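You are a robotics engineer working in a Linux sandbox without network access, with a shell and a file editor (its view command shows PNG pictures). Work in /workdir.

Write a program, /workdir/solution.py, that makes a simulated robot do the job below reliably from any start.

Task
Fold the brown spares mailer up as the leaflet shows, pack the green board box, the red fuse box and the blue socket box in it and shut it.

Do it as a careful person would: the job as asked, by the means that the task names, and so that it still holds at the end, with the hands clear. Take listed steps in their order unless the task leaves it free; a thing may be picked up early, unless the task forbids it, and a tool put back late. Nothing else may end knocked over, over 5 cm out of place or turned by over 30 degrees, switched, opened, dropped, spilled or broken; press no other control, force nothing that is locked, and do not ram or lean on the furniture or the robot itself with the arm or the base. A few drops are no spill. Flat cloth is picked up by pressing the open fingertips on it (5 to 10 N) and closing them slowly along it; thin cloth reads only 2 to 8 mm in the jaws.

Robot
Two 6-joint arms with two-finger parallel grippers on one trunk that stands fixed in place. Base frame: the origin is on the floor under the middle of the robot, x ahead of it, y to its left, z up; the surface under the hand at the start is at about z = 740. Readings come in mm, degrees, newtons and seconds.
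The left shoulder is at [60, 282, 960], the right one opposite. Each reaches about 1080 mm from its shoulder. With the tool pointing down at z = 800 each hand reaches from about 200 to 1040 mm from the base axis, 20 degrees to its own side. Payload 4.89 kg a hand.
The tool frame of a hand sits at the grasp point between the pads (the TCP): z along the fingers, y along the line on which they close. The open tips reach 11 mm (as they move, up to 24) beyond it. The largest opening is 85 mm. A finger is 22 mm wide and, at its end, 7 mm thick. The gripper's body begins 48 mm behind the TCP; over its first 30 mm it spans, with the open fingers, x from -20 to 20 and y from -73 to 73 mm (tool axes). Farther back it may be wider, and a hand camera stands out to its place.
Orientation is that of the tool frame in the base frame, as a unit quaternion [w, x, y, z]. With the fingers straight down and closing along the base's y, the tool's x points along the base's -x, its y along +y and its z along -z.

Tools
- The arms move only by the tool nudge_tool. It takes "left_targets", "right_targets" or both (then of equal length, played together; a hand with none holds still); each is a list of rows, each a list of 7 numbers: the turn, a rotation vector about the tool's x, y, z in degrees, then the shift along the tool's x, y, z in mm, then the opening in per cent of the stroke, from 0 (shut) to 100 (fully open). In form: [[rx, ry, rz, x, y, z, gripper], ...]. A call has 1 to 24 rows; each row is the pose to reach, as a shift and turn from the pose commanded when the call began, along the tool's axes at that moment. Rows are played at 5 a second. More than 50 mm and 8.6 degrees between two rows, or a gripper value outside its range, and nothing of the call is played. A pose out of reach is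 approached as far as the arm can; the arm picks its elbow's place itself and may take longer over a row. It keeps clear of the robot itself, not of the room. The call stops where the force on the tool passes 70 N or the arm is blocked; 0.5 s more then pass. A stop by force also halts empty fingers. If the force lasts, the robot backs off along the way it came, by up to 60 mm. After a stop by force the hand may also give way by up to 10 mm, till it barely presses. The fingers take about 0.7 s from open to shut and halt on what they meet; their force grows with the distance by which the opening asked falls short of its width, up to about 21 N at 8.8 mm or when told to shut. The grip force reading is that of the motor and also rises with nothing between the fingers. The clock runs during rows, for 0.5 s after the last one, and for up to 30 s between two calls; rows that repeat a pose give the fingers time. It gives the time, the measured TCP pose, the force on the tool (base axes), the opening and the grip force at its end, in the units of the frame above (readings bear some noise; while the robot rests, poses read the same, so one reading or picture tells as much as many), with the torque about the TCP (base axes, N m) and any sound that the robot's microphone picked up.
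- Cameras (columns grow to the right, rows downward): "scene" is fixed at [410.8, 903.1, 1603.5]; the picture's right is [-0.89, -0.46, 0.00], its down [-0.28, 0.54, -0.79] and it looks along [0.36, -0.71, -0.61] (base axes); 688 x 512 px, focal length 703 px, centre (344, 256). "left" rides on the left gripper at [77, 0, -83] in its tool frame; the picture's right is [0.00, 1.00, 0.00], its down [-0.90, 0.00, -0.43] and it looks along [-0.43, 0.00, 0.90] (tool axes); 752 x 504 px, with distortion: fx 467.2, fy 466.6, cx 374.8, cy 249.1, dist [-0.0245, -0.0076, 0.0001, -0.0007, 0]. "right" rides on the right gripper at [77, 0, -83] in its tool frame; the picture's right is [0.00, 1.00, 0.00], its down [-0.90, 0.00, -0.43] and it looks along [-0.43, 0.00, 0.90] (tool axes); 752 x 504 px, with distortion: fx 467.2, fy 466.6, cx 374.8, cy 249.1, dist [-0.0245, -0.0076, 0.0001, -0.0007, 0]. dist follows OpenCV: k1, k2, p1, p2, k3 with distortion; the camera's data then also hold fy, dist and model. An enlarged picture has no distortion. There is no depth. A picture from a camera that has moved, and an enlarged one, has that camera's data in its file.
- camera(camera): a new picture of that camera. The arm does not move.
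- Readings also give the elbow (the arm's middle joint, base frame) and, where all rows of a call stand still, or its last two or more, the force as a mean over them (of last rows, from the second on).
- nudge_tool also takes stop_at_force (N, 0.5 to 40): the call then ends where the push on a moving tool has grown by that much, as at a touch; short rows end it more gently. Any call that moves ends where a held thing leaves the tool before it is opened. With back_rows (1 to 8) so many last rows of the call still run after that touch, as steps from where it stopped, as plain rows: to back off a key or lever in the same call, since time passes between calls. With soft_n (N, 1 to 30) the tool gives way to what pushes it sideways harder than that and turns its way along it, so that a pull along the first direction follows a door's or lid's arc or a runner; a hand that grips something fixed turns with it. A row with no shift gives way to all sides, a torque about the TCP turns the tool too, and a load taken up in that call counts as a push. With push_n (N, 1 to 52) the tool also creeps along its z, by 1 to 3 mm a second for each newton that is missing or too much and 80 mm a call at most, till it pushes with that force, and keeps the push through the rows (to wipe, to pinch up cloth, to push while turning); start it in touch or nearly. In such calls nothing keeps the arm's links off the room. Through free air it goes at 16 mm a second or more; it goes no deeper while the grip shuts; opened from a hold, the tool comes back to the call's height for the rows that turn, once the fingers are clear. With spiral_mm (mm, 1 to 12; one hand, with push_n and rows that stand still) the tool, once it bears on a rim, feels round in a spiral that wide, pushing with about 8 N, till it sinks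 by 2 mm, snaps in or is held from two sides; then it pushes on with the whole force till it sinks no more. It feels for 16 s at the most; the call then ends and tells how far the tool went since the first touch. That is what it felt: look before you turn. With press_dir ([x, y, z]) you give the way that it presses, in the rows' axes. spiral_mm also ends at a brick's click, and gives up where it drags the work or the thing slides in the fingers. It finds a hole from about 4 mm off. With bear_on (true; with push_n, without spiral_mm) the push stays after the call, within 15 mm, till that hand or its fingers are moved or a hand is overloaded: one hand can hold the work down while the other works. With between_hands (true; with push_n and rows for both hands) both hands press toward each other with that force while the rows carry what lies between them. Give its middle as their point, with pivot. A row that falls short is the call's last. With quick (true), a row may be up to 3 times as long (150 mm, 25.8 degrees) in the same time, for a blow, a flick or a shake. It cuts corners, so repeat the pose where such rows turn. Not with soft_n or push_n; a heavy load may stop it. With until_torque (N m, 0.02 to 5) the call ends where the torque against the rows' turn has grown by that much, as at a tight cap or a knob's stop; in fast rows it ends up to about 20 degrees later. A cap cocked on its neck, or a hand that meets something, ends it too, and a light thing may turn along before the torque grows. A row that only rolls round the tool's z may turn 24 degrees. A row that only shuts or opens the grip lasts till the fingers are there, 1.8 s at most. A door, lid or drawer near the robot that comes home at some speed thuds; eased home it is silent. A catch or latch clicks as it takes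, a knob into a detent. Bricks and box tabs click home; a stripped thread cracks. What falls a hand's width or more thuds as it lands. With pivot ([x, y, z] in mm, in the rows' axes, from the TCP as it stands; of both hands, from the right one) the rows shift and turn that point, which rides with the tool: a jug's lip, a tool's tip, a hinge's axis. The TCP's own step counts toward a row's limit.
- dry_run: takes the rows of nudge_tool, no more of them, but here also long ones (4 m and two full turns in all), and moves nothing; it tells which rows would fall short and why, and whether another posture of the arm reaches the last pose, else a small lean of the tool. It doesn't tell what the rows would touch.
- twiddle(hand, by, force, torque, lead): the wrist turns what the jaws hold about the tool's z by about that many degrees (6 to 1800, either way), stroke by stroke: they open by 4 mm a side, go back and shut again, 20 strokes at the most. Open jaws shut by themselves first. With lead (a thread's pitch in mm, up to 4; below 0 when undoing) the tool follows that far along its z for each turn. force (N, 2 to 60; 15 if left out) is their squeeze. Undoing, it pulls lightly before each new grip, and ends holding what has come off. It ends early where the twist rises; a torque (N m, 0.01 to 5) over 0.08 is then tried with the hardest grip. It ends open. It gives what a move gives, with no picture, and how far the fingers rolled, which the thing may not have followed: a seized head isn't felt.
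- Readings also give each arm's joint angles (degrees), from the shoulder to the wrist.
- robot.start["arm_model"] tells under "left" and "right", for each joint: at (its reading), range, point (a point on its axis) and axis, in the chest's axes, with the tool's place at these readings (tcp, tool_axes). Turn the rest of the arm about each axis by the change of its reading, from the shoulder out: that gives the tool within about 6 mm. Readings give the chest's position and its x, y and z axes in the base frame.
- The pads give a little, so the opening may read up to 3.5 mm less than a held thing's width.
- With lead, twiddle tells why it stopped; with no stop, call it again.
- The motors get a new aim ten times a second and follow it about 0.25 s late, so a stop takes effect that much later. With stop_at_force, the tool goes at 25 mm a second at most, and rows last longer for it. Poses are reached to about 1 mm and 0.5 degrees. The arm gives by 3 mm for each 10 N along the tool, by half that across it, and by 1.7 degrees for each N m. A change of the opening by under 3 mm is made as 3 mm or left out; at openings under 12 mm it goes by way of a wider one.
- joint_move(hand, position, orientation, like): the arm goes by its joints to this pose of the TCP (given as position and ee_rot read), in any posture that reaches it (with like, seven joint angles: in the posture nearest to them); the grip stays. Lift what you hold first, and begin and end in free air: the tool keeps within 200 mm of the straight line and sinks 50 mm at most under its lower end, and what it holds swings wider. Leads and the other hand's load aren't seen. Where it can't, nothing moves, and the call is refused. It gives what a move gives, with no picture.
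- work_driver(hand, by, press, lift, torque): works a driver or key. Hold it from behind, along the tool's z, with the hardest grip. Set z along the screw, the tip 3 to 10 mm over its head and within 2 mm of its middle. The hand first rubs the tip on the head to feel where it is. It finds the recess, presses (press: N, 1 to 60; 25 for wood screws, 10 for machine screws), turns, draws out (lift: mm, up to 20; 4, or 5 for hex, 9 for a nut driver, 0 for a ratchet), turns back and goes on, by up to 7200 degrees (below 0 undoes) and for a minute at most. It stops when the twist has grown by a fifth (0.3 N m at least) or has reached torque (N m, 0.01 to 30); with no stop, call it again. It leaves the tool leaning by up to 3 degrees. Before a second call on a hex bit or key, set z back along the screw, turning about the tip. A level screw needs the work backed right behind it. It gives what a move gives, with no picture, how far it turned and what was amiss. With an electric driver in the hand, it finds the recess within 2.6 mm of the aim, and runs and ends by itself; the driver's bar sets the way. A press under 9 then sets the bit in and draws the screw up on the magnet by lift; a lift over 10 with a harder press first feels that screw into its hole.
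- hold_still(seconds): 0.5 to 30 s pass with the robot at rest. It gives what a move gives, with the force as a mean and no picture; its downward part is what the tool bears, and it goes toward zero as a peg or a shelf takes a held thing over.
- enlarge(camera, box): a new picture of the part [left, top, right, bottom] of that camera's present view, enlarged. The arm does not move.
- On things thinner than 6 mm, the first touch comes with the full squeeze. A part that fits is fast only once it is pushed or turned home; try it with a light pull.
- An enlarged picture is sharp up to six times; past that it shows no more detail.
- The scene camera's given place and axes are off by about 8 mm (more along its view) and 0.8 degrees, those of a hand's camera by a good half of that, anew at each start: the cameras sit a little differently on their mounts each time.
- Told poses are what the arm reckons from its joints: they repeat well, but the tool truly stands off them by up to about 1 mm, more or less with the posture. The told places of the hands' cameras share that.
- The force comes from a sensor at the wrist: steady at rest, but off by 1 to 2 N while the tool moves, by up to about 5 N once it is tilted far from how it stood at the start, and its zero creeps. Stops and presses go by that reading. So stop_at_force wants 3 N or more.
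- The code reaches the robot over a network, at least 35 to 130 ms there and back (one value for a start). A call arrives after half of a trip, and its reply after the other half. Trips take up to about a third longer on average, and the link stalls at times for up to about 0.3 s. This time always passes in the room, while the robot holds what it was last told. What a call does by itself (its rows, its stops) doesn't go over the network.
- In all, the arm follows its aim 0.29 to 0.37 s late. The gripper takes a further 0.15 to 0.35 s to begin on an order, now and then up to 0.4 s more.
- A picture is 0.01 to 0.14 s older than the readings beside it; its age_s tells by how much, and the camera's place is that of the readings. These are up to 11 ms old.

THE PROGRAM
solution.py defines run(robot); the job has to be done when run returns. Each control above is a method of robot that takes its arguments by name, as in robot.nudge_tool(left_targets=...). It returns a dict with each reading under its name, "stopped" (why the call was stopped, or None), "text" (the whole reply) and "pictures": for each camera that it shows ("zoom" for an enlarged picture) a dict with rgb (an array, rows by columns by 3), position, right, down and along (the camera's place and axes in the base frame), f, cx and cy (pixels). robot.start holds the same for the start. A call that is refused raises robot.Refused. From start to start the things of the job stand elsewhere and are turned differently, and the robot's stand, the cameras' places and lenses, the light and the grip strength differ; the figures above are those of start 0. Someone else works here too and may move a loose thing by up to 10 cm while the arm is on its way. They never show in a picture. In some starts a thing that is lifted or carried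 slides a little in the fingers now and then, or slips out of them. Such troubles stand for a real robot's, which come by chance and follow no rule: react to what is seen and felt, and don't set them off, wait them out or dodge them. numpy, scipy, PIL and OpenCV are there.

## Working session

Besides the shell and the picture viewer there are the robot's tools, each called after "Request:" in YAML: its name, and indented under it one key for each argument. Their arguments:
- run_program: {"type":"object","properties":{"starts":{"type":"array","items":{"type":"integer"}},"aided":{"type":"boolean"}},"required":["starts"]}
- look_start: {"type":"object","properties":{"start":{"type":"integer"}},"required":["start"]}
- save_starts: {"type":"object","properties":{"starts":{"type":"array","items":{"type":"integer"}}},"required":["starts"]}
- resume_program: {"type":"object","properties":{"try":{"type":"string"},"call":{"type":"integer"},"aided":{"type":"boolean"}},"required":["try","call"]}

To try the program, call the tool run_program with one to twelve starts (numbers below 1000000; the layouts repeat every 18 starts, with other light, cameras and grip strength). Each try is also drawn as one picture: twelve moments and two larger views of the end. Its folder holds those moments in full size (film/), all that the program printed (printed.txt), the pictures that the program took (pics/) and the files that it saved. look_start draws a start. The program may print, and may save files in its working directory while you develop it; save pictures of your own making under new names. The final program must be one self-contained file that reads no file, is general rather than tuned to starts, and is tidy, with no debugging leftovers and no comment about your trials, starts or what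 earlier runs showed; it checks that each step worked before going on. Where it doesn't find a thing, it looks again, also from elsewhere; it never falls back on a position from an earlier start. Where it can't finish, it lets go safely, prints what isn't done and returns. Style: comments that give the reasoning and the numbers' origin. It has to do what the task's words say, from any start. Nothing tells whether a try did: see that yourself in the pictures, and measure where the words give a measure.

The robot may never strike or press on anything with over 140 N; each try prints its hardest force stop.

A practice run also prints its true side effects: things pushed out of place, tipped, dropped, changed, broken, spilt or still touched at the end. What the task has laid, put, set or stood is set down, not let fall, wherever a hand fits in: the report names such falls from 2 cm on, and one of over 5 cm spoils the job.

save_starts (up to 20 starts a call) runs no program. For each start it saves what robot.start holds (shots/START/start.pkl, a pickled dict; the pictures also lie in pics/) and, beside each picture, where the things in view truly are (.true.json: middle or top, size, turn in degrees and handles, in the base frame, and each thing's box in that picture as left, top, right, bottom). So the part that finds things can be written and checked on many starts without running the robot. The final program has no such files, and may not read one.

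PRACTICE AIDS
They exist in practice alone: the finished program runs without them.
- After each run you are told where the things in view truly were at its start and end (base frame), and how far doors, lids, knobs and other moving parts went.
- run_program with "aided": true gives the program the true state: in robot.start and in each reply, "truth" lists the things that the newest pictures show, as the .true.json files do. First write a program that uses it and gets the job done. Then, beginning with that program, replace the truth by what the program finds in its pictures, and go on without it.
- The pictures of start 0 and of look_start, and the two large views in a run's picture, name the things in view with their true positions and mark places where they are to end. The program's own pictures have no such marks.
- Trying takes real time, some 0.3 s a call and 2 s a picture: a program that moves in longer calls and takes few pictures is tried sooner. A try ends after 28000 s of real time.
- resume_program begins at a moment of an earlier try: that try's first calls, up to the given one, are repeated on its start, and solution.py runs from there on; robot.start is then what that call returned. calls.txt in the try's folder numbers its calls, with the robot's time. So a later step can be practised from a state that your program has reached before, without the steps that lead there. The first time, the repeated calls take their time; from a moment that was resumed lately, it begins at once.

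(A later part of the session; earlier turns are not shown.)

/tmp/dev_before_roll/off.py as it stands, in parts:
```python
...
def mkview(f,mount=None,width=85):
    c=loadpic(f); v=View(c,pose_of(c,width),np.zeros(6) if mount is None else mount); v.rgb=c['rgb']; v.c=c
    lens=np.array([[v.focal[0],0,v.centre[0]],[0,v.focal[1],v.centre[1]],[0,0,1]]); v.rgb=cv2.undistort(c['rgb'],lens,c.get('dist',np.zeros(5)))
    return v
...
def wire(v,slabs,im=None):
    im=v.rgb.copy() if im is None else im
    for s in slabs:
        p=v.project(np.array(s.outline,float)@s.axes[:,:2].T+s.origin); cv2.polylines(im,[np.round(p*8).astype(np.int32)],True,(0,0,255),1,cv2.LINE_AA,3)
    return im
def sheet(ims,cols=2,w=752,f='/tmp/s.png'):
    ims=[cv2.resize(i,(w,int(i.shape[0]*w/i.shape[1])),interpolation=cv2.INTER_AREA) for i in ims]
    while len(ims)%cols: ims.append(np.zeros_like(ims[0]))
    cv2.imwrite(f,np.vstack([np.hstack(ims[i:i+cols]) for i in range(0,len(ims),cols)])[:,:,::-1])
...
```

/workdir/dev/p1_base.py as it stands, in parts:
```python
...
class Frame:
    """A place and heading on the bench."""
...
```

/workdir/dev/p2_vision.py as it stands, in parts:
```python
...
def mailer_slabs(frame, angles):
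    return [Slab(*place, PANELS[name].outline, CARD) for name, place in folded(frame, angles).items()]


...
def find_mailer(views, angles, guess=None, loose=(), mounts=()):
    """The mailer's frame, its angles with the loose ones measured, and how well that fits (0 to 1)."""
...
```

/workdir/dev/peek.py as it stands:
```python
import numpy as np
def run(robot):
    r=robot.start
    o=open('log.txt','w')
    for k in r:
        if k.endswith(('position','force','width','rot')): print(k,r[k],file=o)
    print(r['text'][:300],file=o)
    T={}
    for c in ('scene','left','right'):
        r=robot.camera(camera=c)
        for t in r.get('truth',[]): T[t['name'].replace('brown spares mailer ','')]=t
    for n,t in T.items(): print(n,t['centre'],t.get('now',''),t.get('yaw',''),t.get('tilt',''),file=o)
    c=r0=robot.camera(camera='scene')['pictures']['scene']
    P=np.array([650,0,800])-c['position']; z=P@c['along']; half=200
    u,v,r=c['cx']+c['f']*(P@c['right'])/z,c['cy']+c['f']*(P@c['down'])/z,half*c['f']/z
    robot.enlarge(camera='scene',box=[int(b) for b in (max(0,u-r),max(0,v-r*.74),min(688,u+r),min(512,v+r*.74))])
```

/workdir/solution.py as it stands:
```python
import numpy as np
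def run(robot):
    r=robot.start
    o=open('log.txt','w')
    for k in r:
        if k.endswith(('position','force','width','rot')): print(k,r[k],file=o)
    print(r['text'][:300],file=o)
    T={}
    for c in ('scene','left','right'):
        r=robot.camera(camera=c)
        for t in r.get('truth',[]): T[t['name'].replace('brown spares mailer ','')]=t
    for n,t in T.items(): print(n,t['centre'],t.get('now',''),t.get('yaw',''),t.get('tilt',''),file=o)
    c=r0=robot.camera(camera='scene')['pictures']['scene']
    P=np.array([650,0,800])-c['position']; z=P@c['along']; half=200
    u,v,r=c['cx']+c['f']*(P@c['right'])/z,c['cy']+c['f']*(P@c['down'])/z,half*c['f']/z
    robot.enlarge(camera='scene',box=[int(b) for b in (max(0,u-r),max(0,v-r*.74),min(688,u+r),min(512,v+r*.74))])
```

Request:
resume_program:
  try: "065_start310"
  call: 133
  aided: true

```text
start 310: the program crashed; ended at 330 s after 3 calls; force stops 0; side effects: wj mailer right inner is still touched; wj mailer left side is still touched; wj mailer left inner is still touched; picture: runs/069_start310/film.png
truly, at the start (base frame, mm): brown spares mailer middle [728.0, -108.0, 741.0], turned -91.0 degrees; green board box middle [811.0, 345.0, 748.0], turned -120.0 degrees; brown spares mailer inside top [732.0, -108.0, 743.0], turned -91.0 degrees; red fuse box middle [915.0, -387.0, 748.0], turned 154.0 degrees; blue socket box middle [957.0, -276.0, 748.0], turned -110.0 degrees; brown spares mailer right inner wall middle [725.0, -299.0, 741.0], turned to 0.0 degrees (shut 90.0, open 0.0); brown spares mailer right wall top middle [726.0, -266.0, 741.0], turned to 0.0 degrees (shut 90.0, open 0.0); brown spares mailer right outer wall middle [726.0, -232.0, 741.0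], turned to -0.0 degrees (shut 90.0, open 0.0); brown spares mailer right front ear middle [643.0, -220.0, 741.0], turned to -0.0 degrees (shut 90.0, open 0.0); brown spares mailer right back ear middle [809.0, -223.0, 741.0], turned to 0.0 degrees (shut 90.0, open 0.0); brown spares mailer right lid wing middle [894.0, -215.0, 741.0], turned to 0.0 degrees (shut 90.0, open 0.0); brown spares mailer front wall middle [644.0, -107.0, 741.0], turned to -0.0 degrees (shut 90.0, open 0.0); brown spares mailer back wall middle [813.0, -109.0, 741.0], turned to -0.0 degrees (shut 90.0, open 0.0); brown spares mailer left front ear middle [646.0, 7.0, 741.0], turned to -0.0 degrees (shut 90.0, open 0.0); brown spares mailer left inner wall middle [731.0, 83.0, 741.0], turned to 0.0 degrees (shut 90.0, open 0.0); brown spares mailer left wall top middle [730.0, 50.0, 741.0], turned to 0.0 degrees (shut 90.0, open 0.0)
truly, at the end (base frame, mm): brown spares mailer middle [650.0, -4.0, 742.0], turned -90.0 degrees; green board box middle [811.0, 345.0, 748.0], turned -120.0 degrees; brown spares mailer inside top [654.0, -4.0, 743.0], turned -90.0 degrees; red fuse box middle [915.0, -387.0, 748.0], turned 154.0 degrees; blue socket box middle [957.0, -276.0, 748.0], turned -110.0 degrees; brown spares mailer left inner wall middle [650.0, 83.0, 773.0], turned to 98.8 degrees (shut 90.0, open 0.0); brown spares mailer left outer wall middle [650.0, 89.0, 772.0], turned to 89.8 degrees (shut 90.0, open 0.0); brown spares mailer left front ear middle [619.0, 86.0, 772.0], turned to 89.5 degrees (shut 90.0, open 0.0); brown spares mailer left wall top middle [650.0, 86.0, 803.0], turned to 81.6 degrees (shut 90.0, open 0.0); brown spares mailer right wall top middle [649.0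, -95.0, 804.0], turned to 71.5 degrees (shut 90.0, open 0.0); brown spares mailer right inner wall middle [649.0, -62.0, 809.0], turned to 11.8 degrees (shut 90.0, open 0.0); brown spares mailer left back ear middle [681.0, 86.0, 771.0], turned to 89.5 degrees (shut 90.0, open 0.0); brown spares mailer right outer wall middle [649.0, -98.0, 772.0], turned to 89.1 degrees (shut 90.0, open 0.0); brown spares mailer right front ear middle [618.0, -94.0, 772.0], turned to 89.9 degrees (shut 90.0, open 0.0); brown spares mailer right lid wing middle [705.0, -109.0, 855.0], turned to 0.0 degrees (shut 90.0, open 0.0); brown spares mailer left lid wing middle [706.0, 100.0, 855.0], turned to 0.0 degrees (shut 90.0, open 0.0)
truly, parts that move: brown spares mailer right inner wall turns from 90 (shut) to 0 (open) degrees: 0 at the start, 0 to 12 on the way, 11.8 at the end; brown spares mailer right wall top turns from 90 (shut) to 0 (open) degrees: 0 at the start, 0 to 71.5 on the way, 71.5 at the end; brown spares mailer right outer wall turns from 90 (shut) to 0 (open) degrees: -0 at the start, -0 to 89.1 on the way, 89.1 at the end; brown spares mailer right front ear turns from 90 (shut) to 0 (open) degrees: -0 at the start, -0 to 89.9 on the way, 89.9 at the end; brown spares mailer right back ear turns from 90 (shut) to 0 (open) degrees: 0 at the start, 0 to 89.4 on the way, 89.4 at the end; brown spares mailer right lid wing turns from 90 (shut) to 0 (open) degrees: 0 at the start, 0 to 0 on the way, 0 at the end; brown spares mailer front wall turns from 90 (shut) to 0 (open) degrees: -0 at the start, -0 to 87.7 on the way, 87.7 at the end; brown spares mailer back wall turns from 90 (shut) to 0 (open) degrees: -0 at the start, -0 to -0 on the way, -0 at the end
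Traceback (most recent call last):
  File "solution.py", line 12, in run
    for n,t in T.items(): print(n,t['centre'],t.get('now',''),t.get('yaw',''),t.get('tilt',''),file=o)
                                  ~^^^^^^^^^^
KeyError: 'centre'
```

```bash
cd /workdir; cat runs/068*/log.txt; cat runs/069*/log.txt; ls runs/069*/pics | tail
```

```text
left_position [638.8, 86.6, 782.2]
left_ee_rot [0.001, 0.003, 1.0, 0.0]
left_wrist_force [0.9, 1.2, -0.2]
left_grip_width 9.6
left_finger_force 23.7
right_position [637.1, -120.4, 858.0]
right_ee_rot [0.003, 0.001, 0.924, 0.383]
right_wrist_force [1.8, -3.0, 1.5]
right_grip_width 0.0
right_finger_force 19.8
chest position [0.1, 0.2, 960.1]
clock: 327.1
left_position: [638.8, 86.6, 782.2]
left_ee_rot: [0.001, 0.003, 1.0, 0.0]
left_wrist_force: [0.9, 1.2, -0.2]
left_moment: [-0.14, 0.14, -0.02]
left_grip_width: 9.6
left_finger_force: 23.7
left_joint angles: [18.4, 38.9, 0.0, 94.0, 133.1, 90.0, 18.0]
left_elbow: [311.0, 329.0, 1290.9]
ri
brown spares mailer [650.0, -4.0, 742.0]  -90.0 0
green board box [811.0, 345.0, 748.0]  -120.0 0
left_position [638.8, 86.4, 782.1]
left_ee_rot [0.001, 0.003, 1.0, 0.0]
left_wrist_force [0.5, 0.6, 0.4]
left_grip_width 9.2
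left_finger_force 23.7
right_position [637.4, -91.4, 825.5]
right_ee_rot [0.0, 0.002, 0.994, 0.108]
right_wrist_force [0.2, -0.1, 3.1]
right_grip_width 46.4
right_finger_force 1.1
chest position [0.1, 0.2, 960.1]
clock: 329.9
left_position: [638.8, 86.4, 782.1]
left_ee_rot: [0.001, 0.003, 1.0, 0.0]
left_wrist_force: [0.5, 0.6, 0.4]
left_moment: [-0.08, 0.01, -0.04]
left_grip_width: 9.2
left_finger_force: 23.7
left_joint angles: [18.4, 38.9, 0.0, 94.0, 133.0, 90.1, 18.0]
left_elbow: [311.0, 329.0, 1290.9]
rig
brown spares mailer [650.0, -4.0, 742.0]  -90.0 0
green board box [811.0, 345.0, 748.0]  -120.0 0
171_scene.json
171_scene.png
172_left.json
172_left.png
173_right.json
173_right.png
```

```bash
cd /workdir; sed -i "s/print(n,t\['centre'\]/print(n,t.get('centre')/" dev/peek.py; cp dev/peek.py solution.py
```

```text
(no output)
```

Request:
resume_program:
  try: "065_start310"
  call: 136
  aided: true

```text
start 310: the program ran to its end; ended at 336 s after 5 calls; force stops 0; side effects: wj mailer right side is still touched; wj mailer right roll is still touched; wj mailer right inner is still touched; wj mailer left side is still touched; wj mailer left inner is still touched; picture: runs/070_start310/film.png
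truly, at the start (base frame, mm): brown spares mailer middle [728.0, -108.0, 741.0], turned -91.0 degrees; green board box middle [811.0, 345.0, 748.0], turned -120.0 degrees; brown spares mailer inside top [732.0, -108.0, 743.0], turned -91.0 degrees; red fuse box middle [915.0, -387.0, 748.0], turned 154.0 degrees; blue socket box middle [957.0, -276.0, 748.0], turned -110.0 degrees; brown spares mailer right inner wall middle [725.0, -299.0, 741.0], turned to 0.0 degrees (shut 90.0, open 0.0); brown spares mailer right wall top middle [726.0, -266.0, 741.0], turned to 0.0 degrees (shut 90.0, open 0.0); brown spares mailer right outer wall middle [726.0, -232.0, 741.0], turned to -0.0 degrees (shut 90.0, open 0.0); brown spares mailer right front ear middle [643.0, -220.0, 741.0], turned to -0.0 degrees (shut 90.0, open 0.0); brown spares mailer right back ear middle [809.0, -223.0, 741.0], turned to 0.0 degrees (shut 90.0, open 0.0); brown spares mailer right lid wing middle [894.0, -215.0, 741.0], turned to 0.0 degrees (shut 90.0, open 0.0); brown spares mailer front wall middle [644.0, -107.0, 741.0], turned to -0.0 degrees (shut 90.0, open 0.0); brown spares mailer back wall middle [813.0, -109.0, 741.0], turned to -0.0 degrees (shut 90.0, open 0.0); brown spares mailer left front ear middle [646.0, 7.0, 741.0], turned to -0.0 degrees (shut 90.0, open 0.0); brown spares mailer left inner wall middle [731.0, 83.0, 741.0], turned to 0.0 degrees (shut 90.0, open 0.0); brown spares mailer left wall top middle [730.0, 50.0, 741.0], turned to 0.0 degrees (shut 90.0, open 0.0)
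truly, at the end (base frame, mm): brown spares mailer middle [650.0, 0.0, 742.0], turned -90.0 degrees; green board box middle [811.0, 345.0, 748.0], turned -120.0 degrees; brown spares mailer inside top [654.0, 0.0, 743.0], turned -90.0 degrees; red fuse box middle [915.0, -387.0, 748.0], turned 154.0 degrees; blue socket box middle [957.0, -276.0, 748.0], turned -110.0 degrees; brown spares mailer left inner wall middle [650.0, 86.0, 773.0], turned to 98.8 degrees (shut 90.0, open 0.0); brown spares mailer left outer wall middle [650.0, 93.0, 772.0], turned to 90.4 degrees (shut 90.0, open 0.0); brown spares mailer right wall top middle [650.0, -89.0, 802.0], turned to 98.5 degrees (shut 90.0, open 0.0); brown spares mailer left front ear middle [619.0, 90.0, 772.0], turned to 90.0 degrees (shut 90.0, open 0.0); brown spares mailer left wall top middle [650.0, 89.0, 803.0], turned to 81.6 degrees (shut 90.0, open 0.0); brown spares mailer right inner wall middle [650.0, -58.0, 790.0], turned to 12.4 degrees (shut 90.0, open 0.0); brown spares mailer left back ear middle [681.0, 90.0, 771.0], turned to 90.0 degrees (shut 90.0, open 0.0); brown spares mailer right outer wall middle [650.0, -93.0, 772.0], turned to 90.6 degrees (shut 90.0, open 0.0); brown spares mailer right front ear middle [619.0, -88.0, 772.0], turned to 94.7 degrees (shut 90.0, open 0.0); brown spares mailer left lid wing middle [706.0, 104.0, 855.0], turned to 0.0 degrees (shut 90.0, open 0.0); brown spares mailer front wall middle [595.0, 0.0, 772.0], turned to 87.7 degrees (shut 90.0, open 0.0)
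truly, parts that move: brown spares mailer right inner wall turns from 90 (shut) to 0 (open) degrees: 0 at the start, 0 to 12.4 on the way, 12.4 at the end; brown spares mailer right wall top turns from 90 (shut) to 0 (open) degrees: 0 at the start, 0 to 98.5 on the way, 98.5 at the end; brown spares mailer right outer wall turns from 90 (shut) to 0 (open) degrees: -0 at the start, -0 to 90.6 on the way, 90.6 at the end; brown spares mailer right front ear turns from 90 (shut) to 0 (open) degrees: -0 at the start, -0 to 94.7 on the way, 94.7 at the end; brown spares mailer right back ear turns from 90 (shut) to 0 (open) degrees: 0 at the start, 0 to 95 on the way, 95 at the end; brown spares mailer right lid wing turns from 90 (shut) to 0 (open) degrees: 0 at the start, 0 to 0 on the way, 0 at the end; brown spares mailer front wall turns from 90 (shut) to 0 (open) degrees: -0 at the start, -0 to 87.7 on the way, 87.7 at the end; brown spares mailer back wall turns from 90 (shut) to 0 (open) degrees: -0 at the start, -0 to -0 on the way, -0 at the end
```

```bash
cd /workdir; cat runs/070*/log.txt; ls runs/070*/pics | tail -4; grep -h "roll_side" runs/0[45]*/log.txt | grep STOP | awk '{print $2}' | sort | uniq -c
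```

```text
left_position [638.9, 89.6, 782.1]
left_ee_rot [-0.001, 0.001, 1.0, 0.005]
left_wrist_force [0.4, 10.2, 0.3]
left_grip_width 9.6
left_finger_force 23.7
right_position [638.8, -88.4, 816.9]
right_ee_rot [0.002, 0.003, 0.999, 0.037]
right_wrist_force [-3.6, -19.7, 23.8]
right_grip_width 40.0
right_finger_force 16.0
chest position [-0.4, 0.1, 960.1]
clock: 335.4
left_position: [638.9, 89.6, 782.1]
left_ee_rot: [-0.001, 0.001, 1.0, 0.005]
left_wrist_force: [0.4, 10.2, 0.3]
left_moment: [0.14, 0.17, 0.06]
left_grip_width: 9.6
left_finger_force: 23.7
left_joint angles: [18.3, 39.0, 0.0, 93.9, 132.5, 90.5, 18.2]
left_elbow: [312.0, 329.0, 1289.9]
r
brown spares mailer [650.0, 0.0, 741.0]  -90.0 0
green board box [811.0, 345.0, 748.0]  -120.0 0
inside None  -90.0 
red fuse box [915.0, -387.0, 748.0]  154.0 0
blue socket box [957.0, -276.0, 748.0]  -110.0 0
left inner wall [650.0, 86.0, 773.0] 98.8  
left outer wall [650.0, 93.0, 772.0] 90.4  
right wall top [650.0, -89.0, 802.0] 98.5  
left front ear [619.0, 90.0, 772.0] 90.0  
left wall top [650.0, 89.0, 803.0] 81.6  
right inner wall [650.0, -58.0, 790.0] 12.4  
right outer wall [650.0, -93.0, 772.0] 90.6  
right front ear [619.0, -88.0, 772.0] 94.6  
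right back ear [681.0, -88.0, 771.0] 95.0  
left lid wing [706.0, 104.0, 855.0] 0.0  
front wall [595.0, 0.0, 772.0] 87.7  
left back ear [681.0, 90.0, 771.0] 90.0  
177_scene.json
177_scene.png
178_zoom.json
178_zoom.png
      1 roll_side:1003
     18 roll_side:1004
      4 roll_side:990
      1 roll_side:997
      4 roll_side:998
```

Request:
resume_program:
  try: "065_start7021"
  call: 272
  aided: true

```text
start 7021: the program ran to its end; ended at 659 s after 5 calls; force stops 0; side effects: wj mailer flap is still touched; wj mailer left side is still touched; wj mailer left roll is still touched; picture: runs/071_start7021/film.png
truly, at the start (base frame, mm): brown spares mailer middle [819.0, 4.0, 741.0], turned 64.0 degrees; green board box middle [960.0, 376.0, 748.0], turned -15.0 degrees; brown spares mailer inside top [816.0, 5.0, 743.0], turned 64.0 degrees; red fuse box middle [876.0, -273.0, 748.0], turned 96.0 degrees; blue socket box middle [1006.0, -285.0, 748.0], turned -73.0 degrees; brown spares mailer right lid wing middle [715.0, 171.0, 741.0], turned to 0.0 degrees (shut 90.0, open 0.0); brown spares mailer right back ear middle [795.0, 142.0, 741.0], turned to 0.0 degrees (shut 90.0, open 0.0); brown spares mailer left inner wall middle [735.0, -168.0, 741.0], turned to 0.0 degrees (shut 90.0, open 0.0); brown spares mailer tuck flap middle [598.0, 113.0, 741.0], turned to -0.0 degrees (shut 90.0, open 0.0); brown spares mailer left wall top middle [749.0, -138.0, 741.0], turned to 0.0 degrees (shut 90.0, open 0.0); brown spares mailer lid middle [669.0, 78.0, 741.0], turned to -0.0 degrees (shut 90.0, open 0.0); brown spares mailer left back ear middle [694.0, -62.0, 741.0], turned to 0.0 degrees (shut 90.0, open 0.0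); brown spares mailer right inner wall middle [904.0, 175.0, 741.0], turned to 0.0 degrees (shut 90.0, open 0.0); brown spares mailer left outer wall middle [764.0, -108.0, 741.0], turned to -0.0 degrees (shut 90.0, open 0.0); brown spares mailer right wall top middle [889.0, 145.0, 741.0], turned to 0.0 degrees (shut 90.0, open 0.0); brown spares mailer left lid wing middle [623.0, -16.0, 741.0], turned to 0.0 degrees (shut 90.0, open 0.0)
truly, at the end (base frame, mm): brown spares mailer middle [666.0, 1.0, 741.0], turned -90.0 degrees; green board box middle [668.0, 39.0, 751.0], turned -1.0 degrees; brown spares mailer inside top [670.0, 1.0, 743.0], turned -90.0 degrees; red fuse box middle [641.0, -35.0, 751.0], turned 89.0 degrees; blue socket box middle [685.0, -34.0, 751.0], turned -90.0 degrees; brown spares mailer left wall top middle [666.0, 90.0, 803.0], turned to 81.7 degrees (shut 90.0, open 0.0); brown spares mailer tuck flap middle [685.0, 1.0, 897.0], turned to 105.7 degrees (shut 90.0, open 0.0); brown spares mailer left outer wall middle [666.0, 94.0, 772.0], turned to 90.4 degrees (shut 90.0, open 0.0); brown spares mailer left inner wall middle [666.0, 87.0, 773.0], turned to 97.5 degrees (shut 90.0, open 0.0); brown spares mailer left lid wing middle [694.0, 79.0, 853.0], turned to 97.9 degrees (shut 90.0, open 0.0); brown spares mailer lid middle [715.0, 0.0, 855.0], turned to 4.8 degrees (shut 90.0, open 0.0); brown spares mailer right lid wing middle [693.0, -79.0, 853.0], turned to 97.3 degrees (shut 90.0, open 0.0); brown spares mailer front wall middle [612.0, 1.0, 772.0], turned to 89.5 degrees (shut 90.0, open 0.0); brown spares mailer back wall middle [720.0, 0.0, 772.0], turned to 90.1 degrees (shut 90.0, open 0.0); brown spares mailer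 right wall top middle [665.0, -90.0, 803.0], turned to 81.3 degrees (shut 90.0, open 0.0); brown spares mailer right inner wall middle [665.0, -86.0, 774.0], turned to 98.0 degrees (shut 90.0, open 0.0)
truly, parts that move: brown spares mailer right lid wing turns from 90 (shut) to 0 (open) degrees: 0 at the start, 0 to 164.1 on the way, 97.3 at the end; brown spares mailer right back ear turns from 90 (shut) to 0 (open) degrees: 0 at the start, -5.2 to 142.6 on the way, 89.5 at the end; brown spares mailer left inner wall turns from 90 (shut) to 0 (open) degrees: 0 at the start, 0 to 109.1 on the way, 97.5 at the end; brown spares mailer tuck flap turns from 90 (shut) to 0 (open) degrees: -0 at the start, -0 to 105.7 on the way, 105.7 at the end; brown spares mailer left wall top turns from 90 (shut) to 0 (open) degrees: 0 at the start, 0 to 99.6 on the way, 81.7 at the end; brown spares mailer lid turns from 90 (shut) to 0 (open) degrees: -0 at the start, -1.1 to 14.5 on the way, 4.8 at the end; brown spares mailer left back ear turns from 90 (shut) to 0 (open) degrees: 0 at the start, -1.2 to 143.3 on the way, 90 at the end; brown spares mailer right inner wall turns from 90 (shut) to 0 (open) degrees: 0 at the start, 0 to 109.1 on the way, 98 at the end
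```

```bash
cd /workdir; cat runs/071*/log.txt; ls runs/071*/pics | tail -4
```

```text
left_position [659.2, 109.8, 813.0]
left_ee_rot [0.156, 0.697, 0.683, -0.153]
left_wrist_force [1.6, 2.3, 12.3]
left_grip_width 71.2
left_finger_force 5.1
right_position [694.7, -17.4, 915.6]
right_ee_rot [0.002, -0.7, 0.714, 0.001]
right_wrist_force [-1.5, -0.9, 4.0]
right_grip_width 42.8
right_finger_force 0.3
chest position [-0.1, 0.0, 960.0]
clock: 658.6
left_position: [659.2, 109.8, 813.0]
left_ee_rot: [0.156, 0.697, 0.683, -0.153]
left_wrist_force: [1.6, 2.3, 12.3]
left_moment: [-0.07, -0.46, 0.23]
left_grip_width: 71.2
left_finger_force: 5.1
left_joint angles: [6.9, 35.4, 0.0, 100.2, 138.7, 65.0, -83.7]
left_elbow: [304.2, 384.0, 130
brown spares mailer [666.0, 1.0, 741.0]  -90.0 0
green board box [668.0, 39.0, 751.0]  -1.0 0
inside None  -90.0 
red fuse box [641.0, -35.0, 751.0]  89.0 0
blue socket box [685.0, -34.0, 751.0]  -90.0 0
left wall top [666.0, 90.0, 803.0] 81.7  
tuck flap [685.0, 1.0, 897.0] 105.6  
left outer wall [666.0, 94.0, 772.0] 90.4  
left inner wall [666.0, 87.0, 773.0] 97.5  
left front ear [636.0, 91.0, 771.0] 90.0  
left back ear [697.0, 90.0, 771.0] 90.0  
left lid wing [694.0, 79.0, 853.0] 97.9  
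lid [715.0, 0.0, 855.0] 4.8  
right lid wing [693.0, -79.0, 853.0] 97.3  
front wall [612.0, 1.0, 772.0] 89.5  
back wall [720.0, 0.0, 772.0] 90.1  
right wall top [665.0, -90.0, 803.0] 81.3  
right inner wall [665.0, -86.0, 774.0] 98.0  
322_scene.json
322_scene.png
323_zoom.json
323_zoom.png
```

```bash
cd /workdir; cat > /tmp/v.py <<'E'
exec(open('/workdir/dev/off.py').read())
d='/workdir/runs/065_start7021/pics/'
M={-1:np.array([0.5,-5.5,-4,-0.3,-0.5,0.1]),1:np.array([0.1,-1,-7.9,-0.4,-0.2,-0.6])}
A={'front': 90, 'back': 90, ('front ear', -1): 88, ('back ear', -1): 88, ('front ear', 1): 88, ('back ear', 1): 88, ('outer', -1): 90, ('top', -1): 81, ('inner', -1): 99, ('wing', -1): 98, ('outer', 1): 90, ('top', 1): 81, ('inner', 1): 99, ('wing', 1): 95}
ims=[]
for a,b,w in (('278','279',(0,0)),('294','295',(0,95)),('306','307',(98,95))):
    V=[mkview(d+a+'_left',M[-1]),mkview(d+b+'_right',M[1])]
    A['wing',-1],A['wing',1]=w
    box,_,fit=find_mailer(V,A,Frame(657,0,-90)); print(a,box.x,box.y,box.yaw,fit)
ims=[wire(v,mailer_slabs(box,A))[40:460,130:630] for v in V]
sheet(ims,w=750)
E
python3 /tmp/v.py
```

```text
278 654.6007969859712 1.1362377396496512 -90.27844231574277 0.9739696312364425
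294 655.3540821185845 2.3658528580239127 -90.87368781763566 0.961038961038961
306 654.8952080451785 3.0436293259331277 -90.81881264714613 0.8454935622317596
```

View /tmp/s.png

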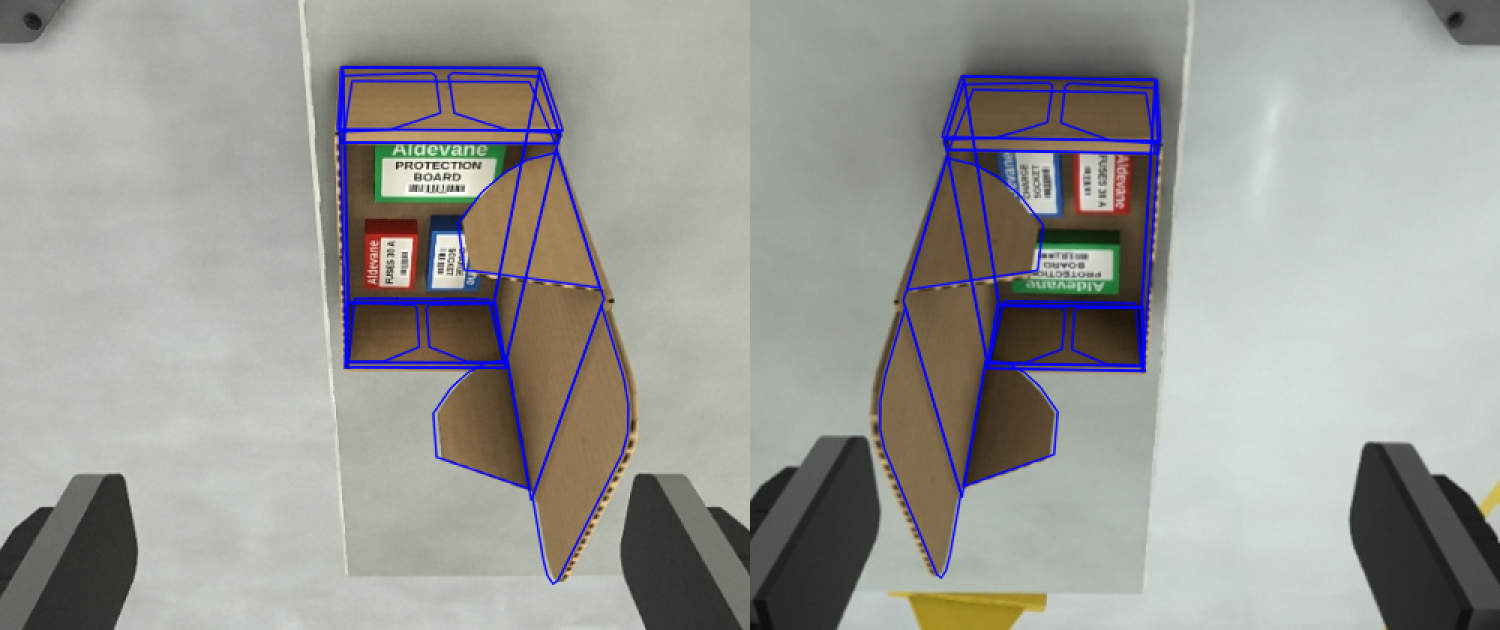

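Request:
resume_program:
  try: "065_start7021"
  call: 268
  aided: true

```text
start 7021: the program ran to its end; ended at 646 s after 5 calls; force stops 0; side effects: wj mailer flap is still touched; wj mailer left side is still touched; wj mailer left roll is still touched; picture: runs/072_start7021/film.png
truly, at the start (base frame, mm): brown spares mailer middle [819.0, 4.0, 741.0], turned 64.0 degrees; green board box middle [960.0, 376.0, 748.0], turned -15.0 degrees; brown spares mailer inside top [816.0, 5.0, 743.0], turned 64.0 degrees; red fuse box middle [876.0, -273.0, 748.0], turned 96.0 degrees; blue socket box middle [1006.0, -285.0, 748.0], turned -73.0 degrees; brown spares mailer right lid wing middle [715.0, 171.0, 741.0], turned to 0.0 degrees (shut 90.0, open 0.0); brown spares mailer right back ear middle [795.0, 142.0, 741.0], turned to 0.0 degrees (shut 90.0, open 0.0); brown spares mailer left inner wall middle [735.0, -168.0, 741.0], turned to 0.0 degrees (shut 90.0, open 0.0); brown spares mailer tuck flap middle [598.0, 113.0, 741.0], turned to -0.0 degrees (shut 90.0, open 0.0); brown spares mailer left wall top middle [749.0, -138.0, 741.0], turned to 0.0 degrees (shut 90.0, open 0.0); brown spares mailer lid middle [669.0, 78.0, 741.0], turned to -0.0 degrees (shut 90.0, open 0.0); brown spares mailer left back ear middle [694.0, -62.0, 741.0], turned to 0.0 degrees (shut 90.0, open 0.0); brown spares mailer right inner wall middle [904.0, 175.0, 741.0], turned to 0.0 degrees (shut 90.0, open 0.0); brown spares mailer left outer wall middle [764.0, -108.0, 741.0], turned to -0.0 degrees (shut 90.0, open 0.0); brown spares mailer right wall top middle [889.0, 145.0, 741.0], turned to 0.0 degrees (shut 90.0, open 0.0);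 brown spares mailer left lid wing middle [623.0, -16.0, 741.0], turned to 0.0 degrees (shut 90.0, open 0.0)
truly, at the end (base frame, mm): brown spares mailer middle [666.0, 1.0, 742.0], turned -90.0 degrees; green board box middle [669.0, 39.0, 751.0], turned -1.0 degrees; brown spares mailer inside top [670.0, 1.0, 743.0], turned -90.0 degrees; red fuse box middle [641.0, -34.0, 751.0], turned 89.0 degrees; blue socket box middle [685.0, -34.0, 751.0], turned -90.0 degrees; brown spares mailer left wall top middle [667.0, 91.0, 803.0], turned to 81.7 degrees (shut 90.0, open 0.0); brown spares mailer tuck flap middle [683.0, 1.0, 907.0], turned to 83.7 degrees (shut 90.0, open 0.0); brown spares mailer left outer wall middle [667.0, 94.0, 772.0], turned to 90.4 degrees (shut 90.0, open 0.0); brown spares mailer left inner wall middle [667.0, 87.0, 773.0], turned to 97.6 degrees (shut 90.0, open 0.0); brown spares mailer left lid wing middle [693.0, 80.0, 853.0], turned to 98.0 degrees (shut 90.0, open 0.0); brown spares mailer lid middle [715.0, 1.0, 855.0], turned to 5.8 degrees (shut 90.0, open 0.0); brown spares mailer right lid wing middle [692.0, -78.0, 853.0], turned to 97.3 degrees (shut 90.0, open 0.0); brown spares mailer right wall top middle [666.0, -89.0, 804.0], turned to 81.3 degrees (shut 90.0, open 0.0); brown spares mailer front wall middle [612.0, 1.0, 772.0], turned to 89.4 degrees (shut 90.0, open 0.0); brown spares mailer back wall middle [720.0, 1.0, 772.0], turned to 90.0 degrees (shut 90.0, open 0.0); brown spares mailer right inner wall middle [666.0, -85.0, 774.0], turned to 98.0 degrees (shut 90.0, open 0.0)
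truly, parts that move: brown spares mailer right lid wing turns from 90 (shut) to 0 (open) degrees: 0 at the start, 0 to 164.1 on the way, 97.3 at the end; brown spares mailer right back ear turns from 90 (shut) to 0 (open) degrees: 0 at the start, -5.2 to 142.6 on the way, 89.5 at the end; brown spares mailer left inner wall turns from 90 (shut) to 0 (open) degrees: 0 at the start, 0 to 109.1 on the way, 97.6 at the end; brown spares mailer tuck flap turns from 90 (shut) to 0 (open) degrees: -0 at the start, -0 to 83.7 on the way, 83.7 at the end; brown spares mailer left wall top turns from 90 (shut) to 0 (open) degrees: 0 at the start, 0 to 99.6 on the way, 81.7 at the end; brown spares mailer lid turns from 90 (shut) to 0 (open) degrees: -0 at the start, -1.1 to 14.5 on the way, 5.8 at the end; brown spares mailer left back ear turns from 90 (shut) to 0 (open) degrees: 0 at the start, -1.2 to 143.3 on the way, 90 at the end; brown spares mailer right inner wall turns from 90 (shut) to 0 (open) degrees: 0 at the start, 0 to 109.1 on the way, 98 at the end
```

```bash
cd /workdir; cat runs/072*/log.txt; grep -h "lower_lid" runs/0[3-6]*/log.txt | grep STOP | cut -c1-220 | awk '{print $2, $NF, $(NF-9), $(NF-8)}' | sort | uniq -c
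```

```text
left_position [659.5, 110.3, 813.3]
left_ee_rot [0.158, 0.695, 0.684, -0.153]
left_wrist_force [-0.6, 2.3, 4.3]
left_grip_width 71.2
left_finger_force 2.8
right_position [671.3, -23.8, 907.2]
right_ee_rot [0.494, -0.497, 0.505, -0.504]
right_wrist_force [-3.6, 0.6, 2.8]
right_grip_width 2.8
right_finger_force 18.4
chest position [0.2, 0.0, 960.0]
clock: 645.2
left_position: [659.5, 110.3, 813.3]
left_ee_rot: [0.158, 0.695, 0.684, -0.153]
left_wrist_force: [-0.6, 2.3, 4.3]
left_moment: [0.05, -0.11, 0.11]
left_grip_width: 71.2
left_finger_force: 2.8
left_joint angles: [6.8, 35.3, 0.0, 100.5, 139.2, 64.8, -83.4]
left_elbow: [303.2, 384.0, 1307
brown spares mailer [666.0, 1.0, 742.0]  -90.0 0
green board box [669.0, 39.0, 751.0]  -1.0 0
inside None  -90.0 
red fuse box [641.0, -34.0, 751.0]  89.0 0
blue socket box [685.0, -34.0, 751.0]  -90.0 0
left wall top [667.0, 91.0, 803.0] 81.7  
tuck flap [683.0, 1.0, 907.0] 83.7  
left outer wall [667.0, 94.0, 772.0] 90.4  
left inner wall [667.0, 87.0, 773.0] 97.6  
left front ear [636.0, 91.0, 771.0] 90.1  
left back ear [697.0, 91.0, 771.0] 90.0  
left lid wing [693.0, 80.0, 853.0] 98.0  
lid [715.0, 1.0, 855.0] 5.8  
right lid wing [692.0, -78.0, 853.0] 97.3  
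right wall top [666.0, -89.0, 804.0] 81.3  
front wall [612.0, 1.0, 772.0] 89.4  
back wall [720.0, 1.0, 772.0] 90.0  
right inner wall [666.0, -85.0, 774.0] 98.0  
      1 lower_lid:1347 comma (left hand):
      7 lower_lid:1359 comman (left hand):
      7 lower_lid:1361 comman (left hand):
      2 lower_lid:1389 comman (left hand):
      3 lower_lid:1397 comman (left hand):
      2 lower_lid:1401 comman (left hand):
```

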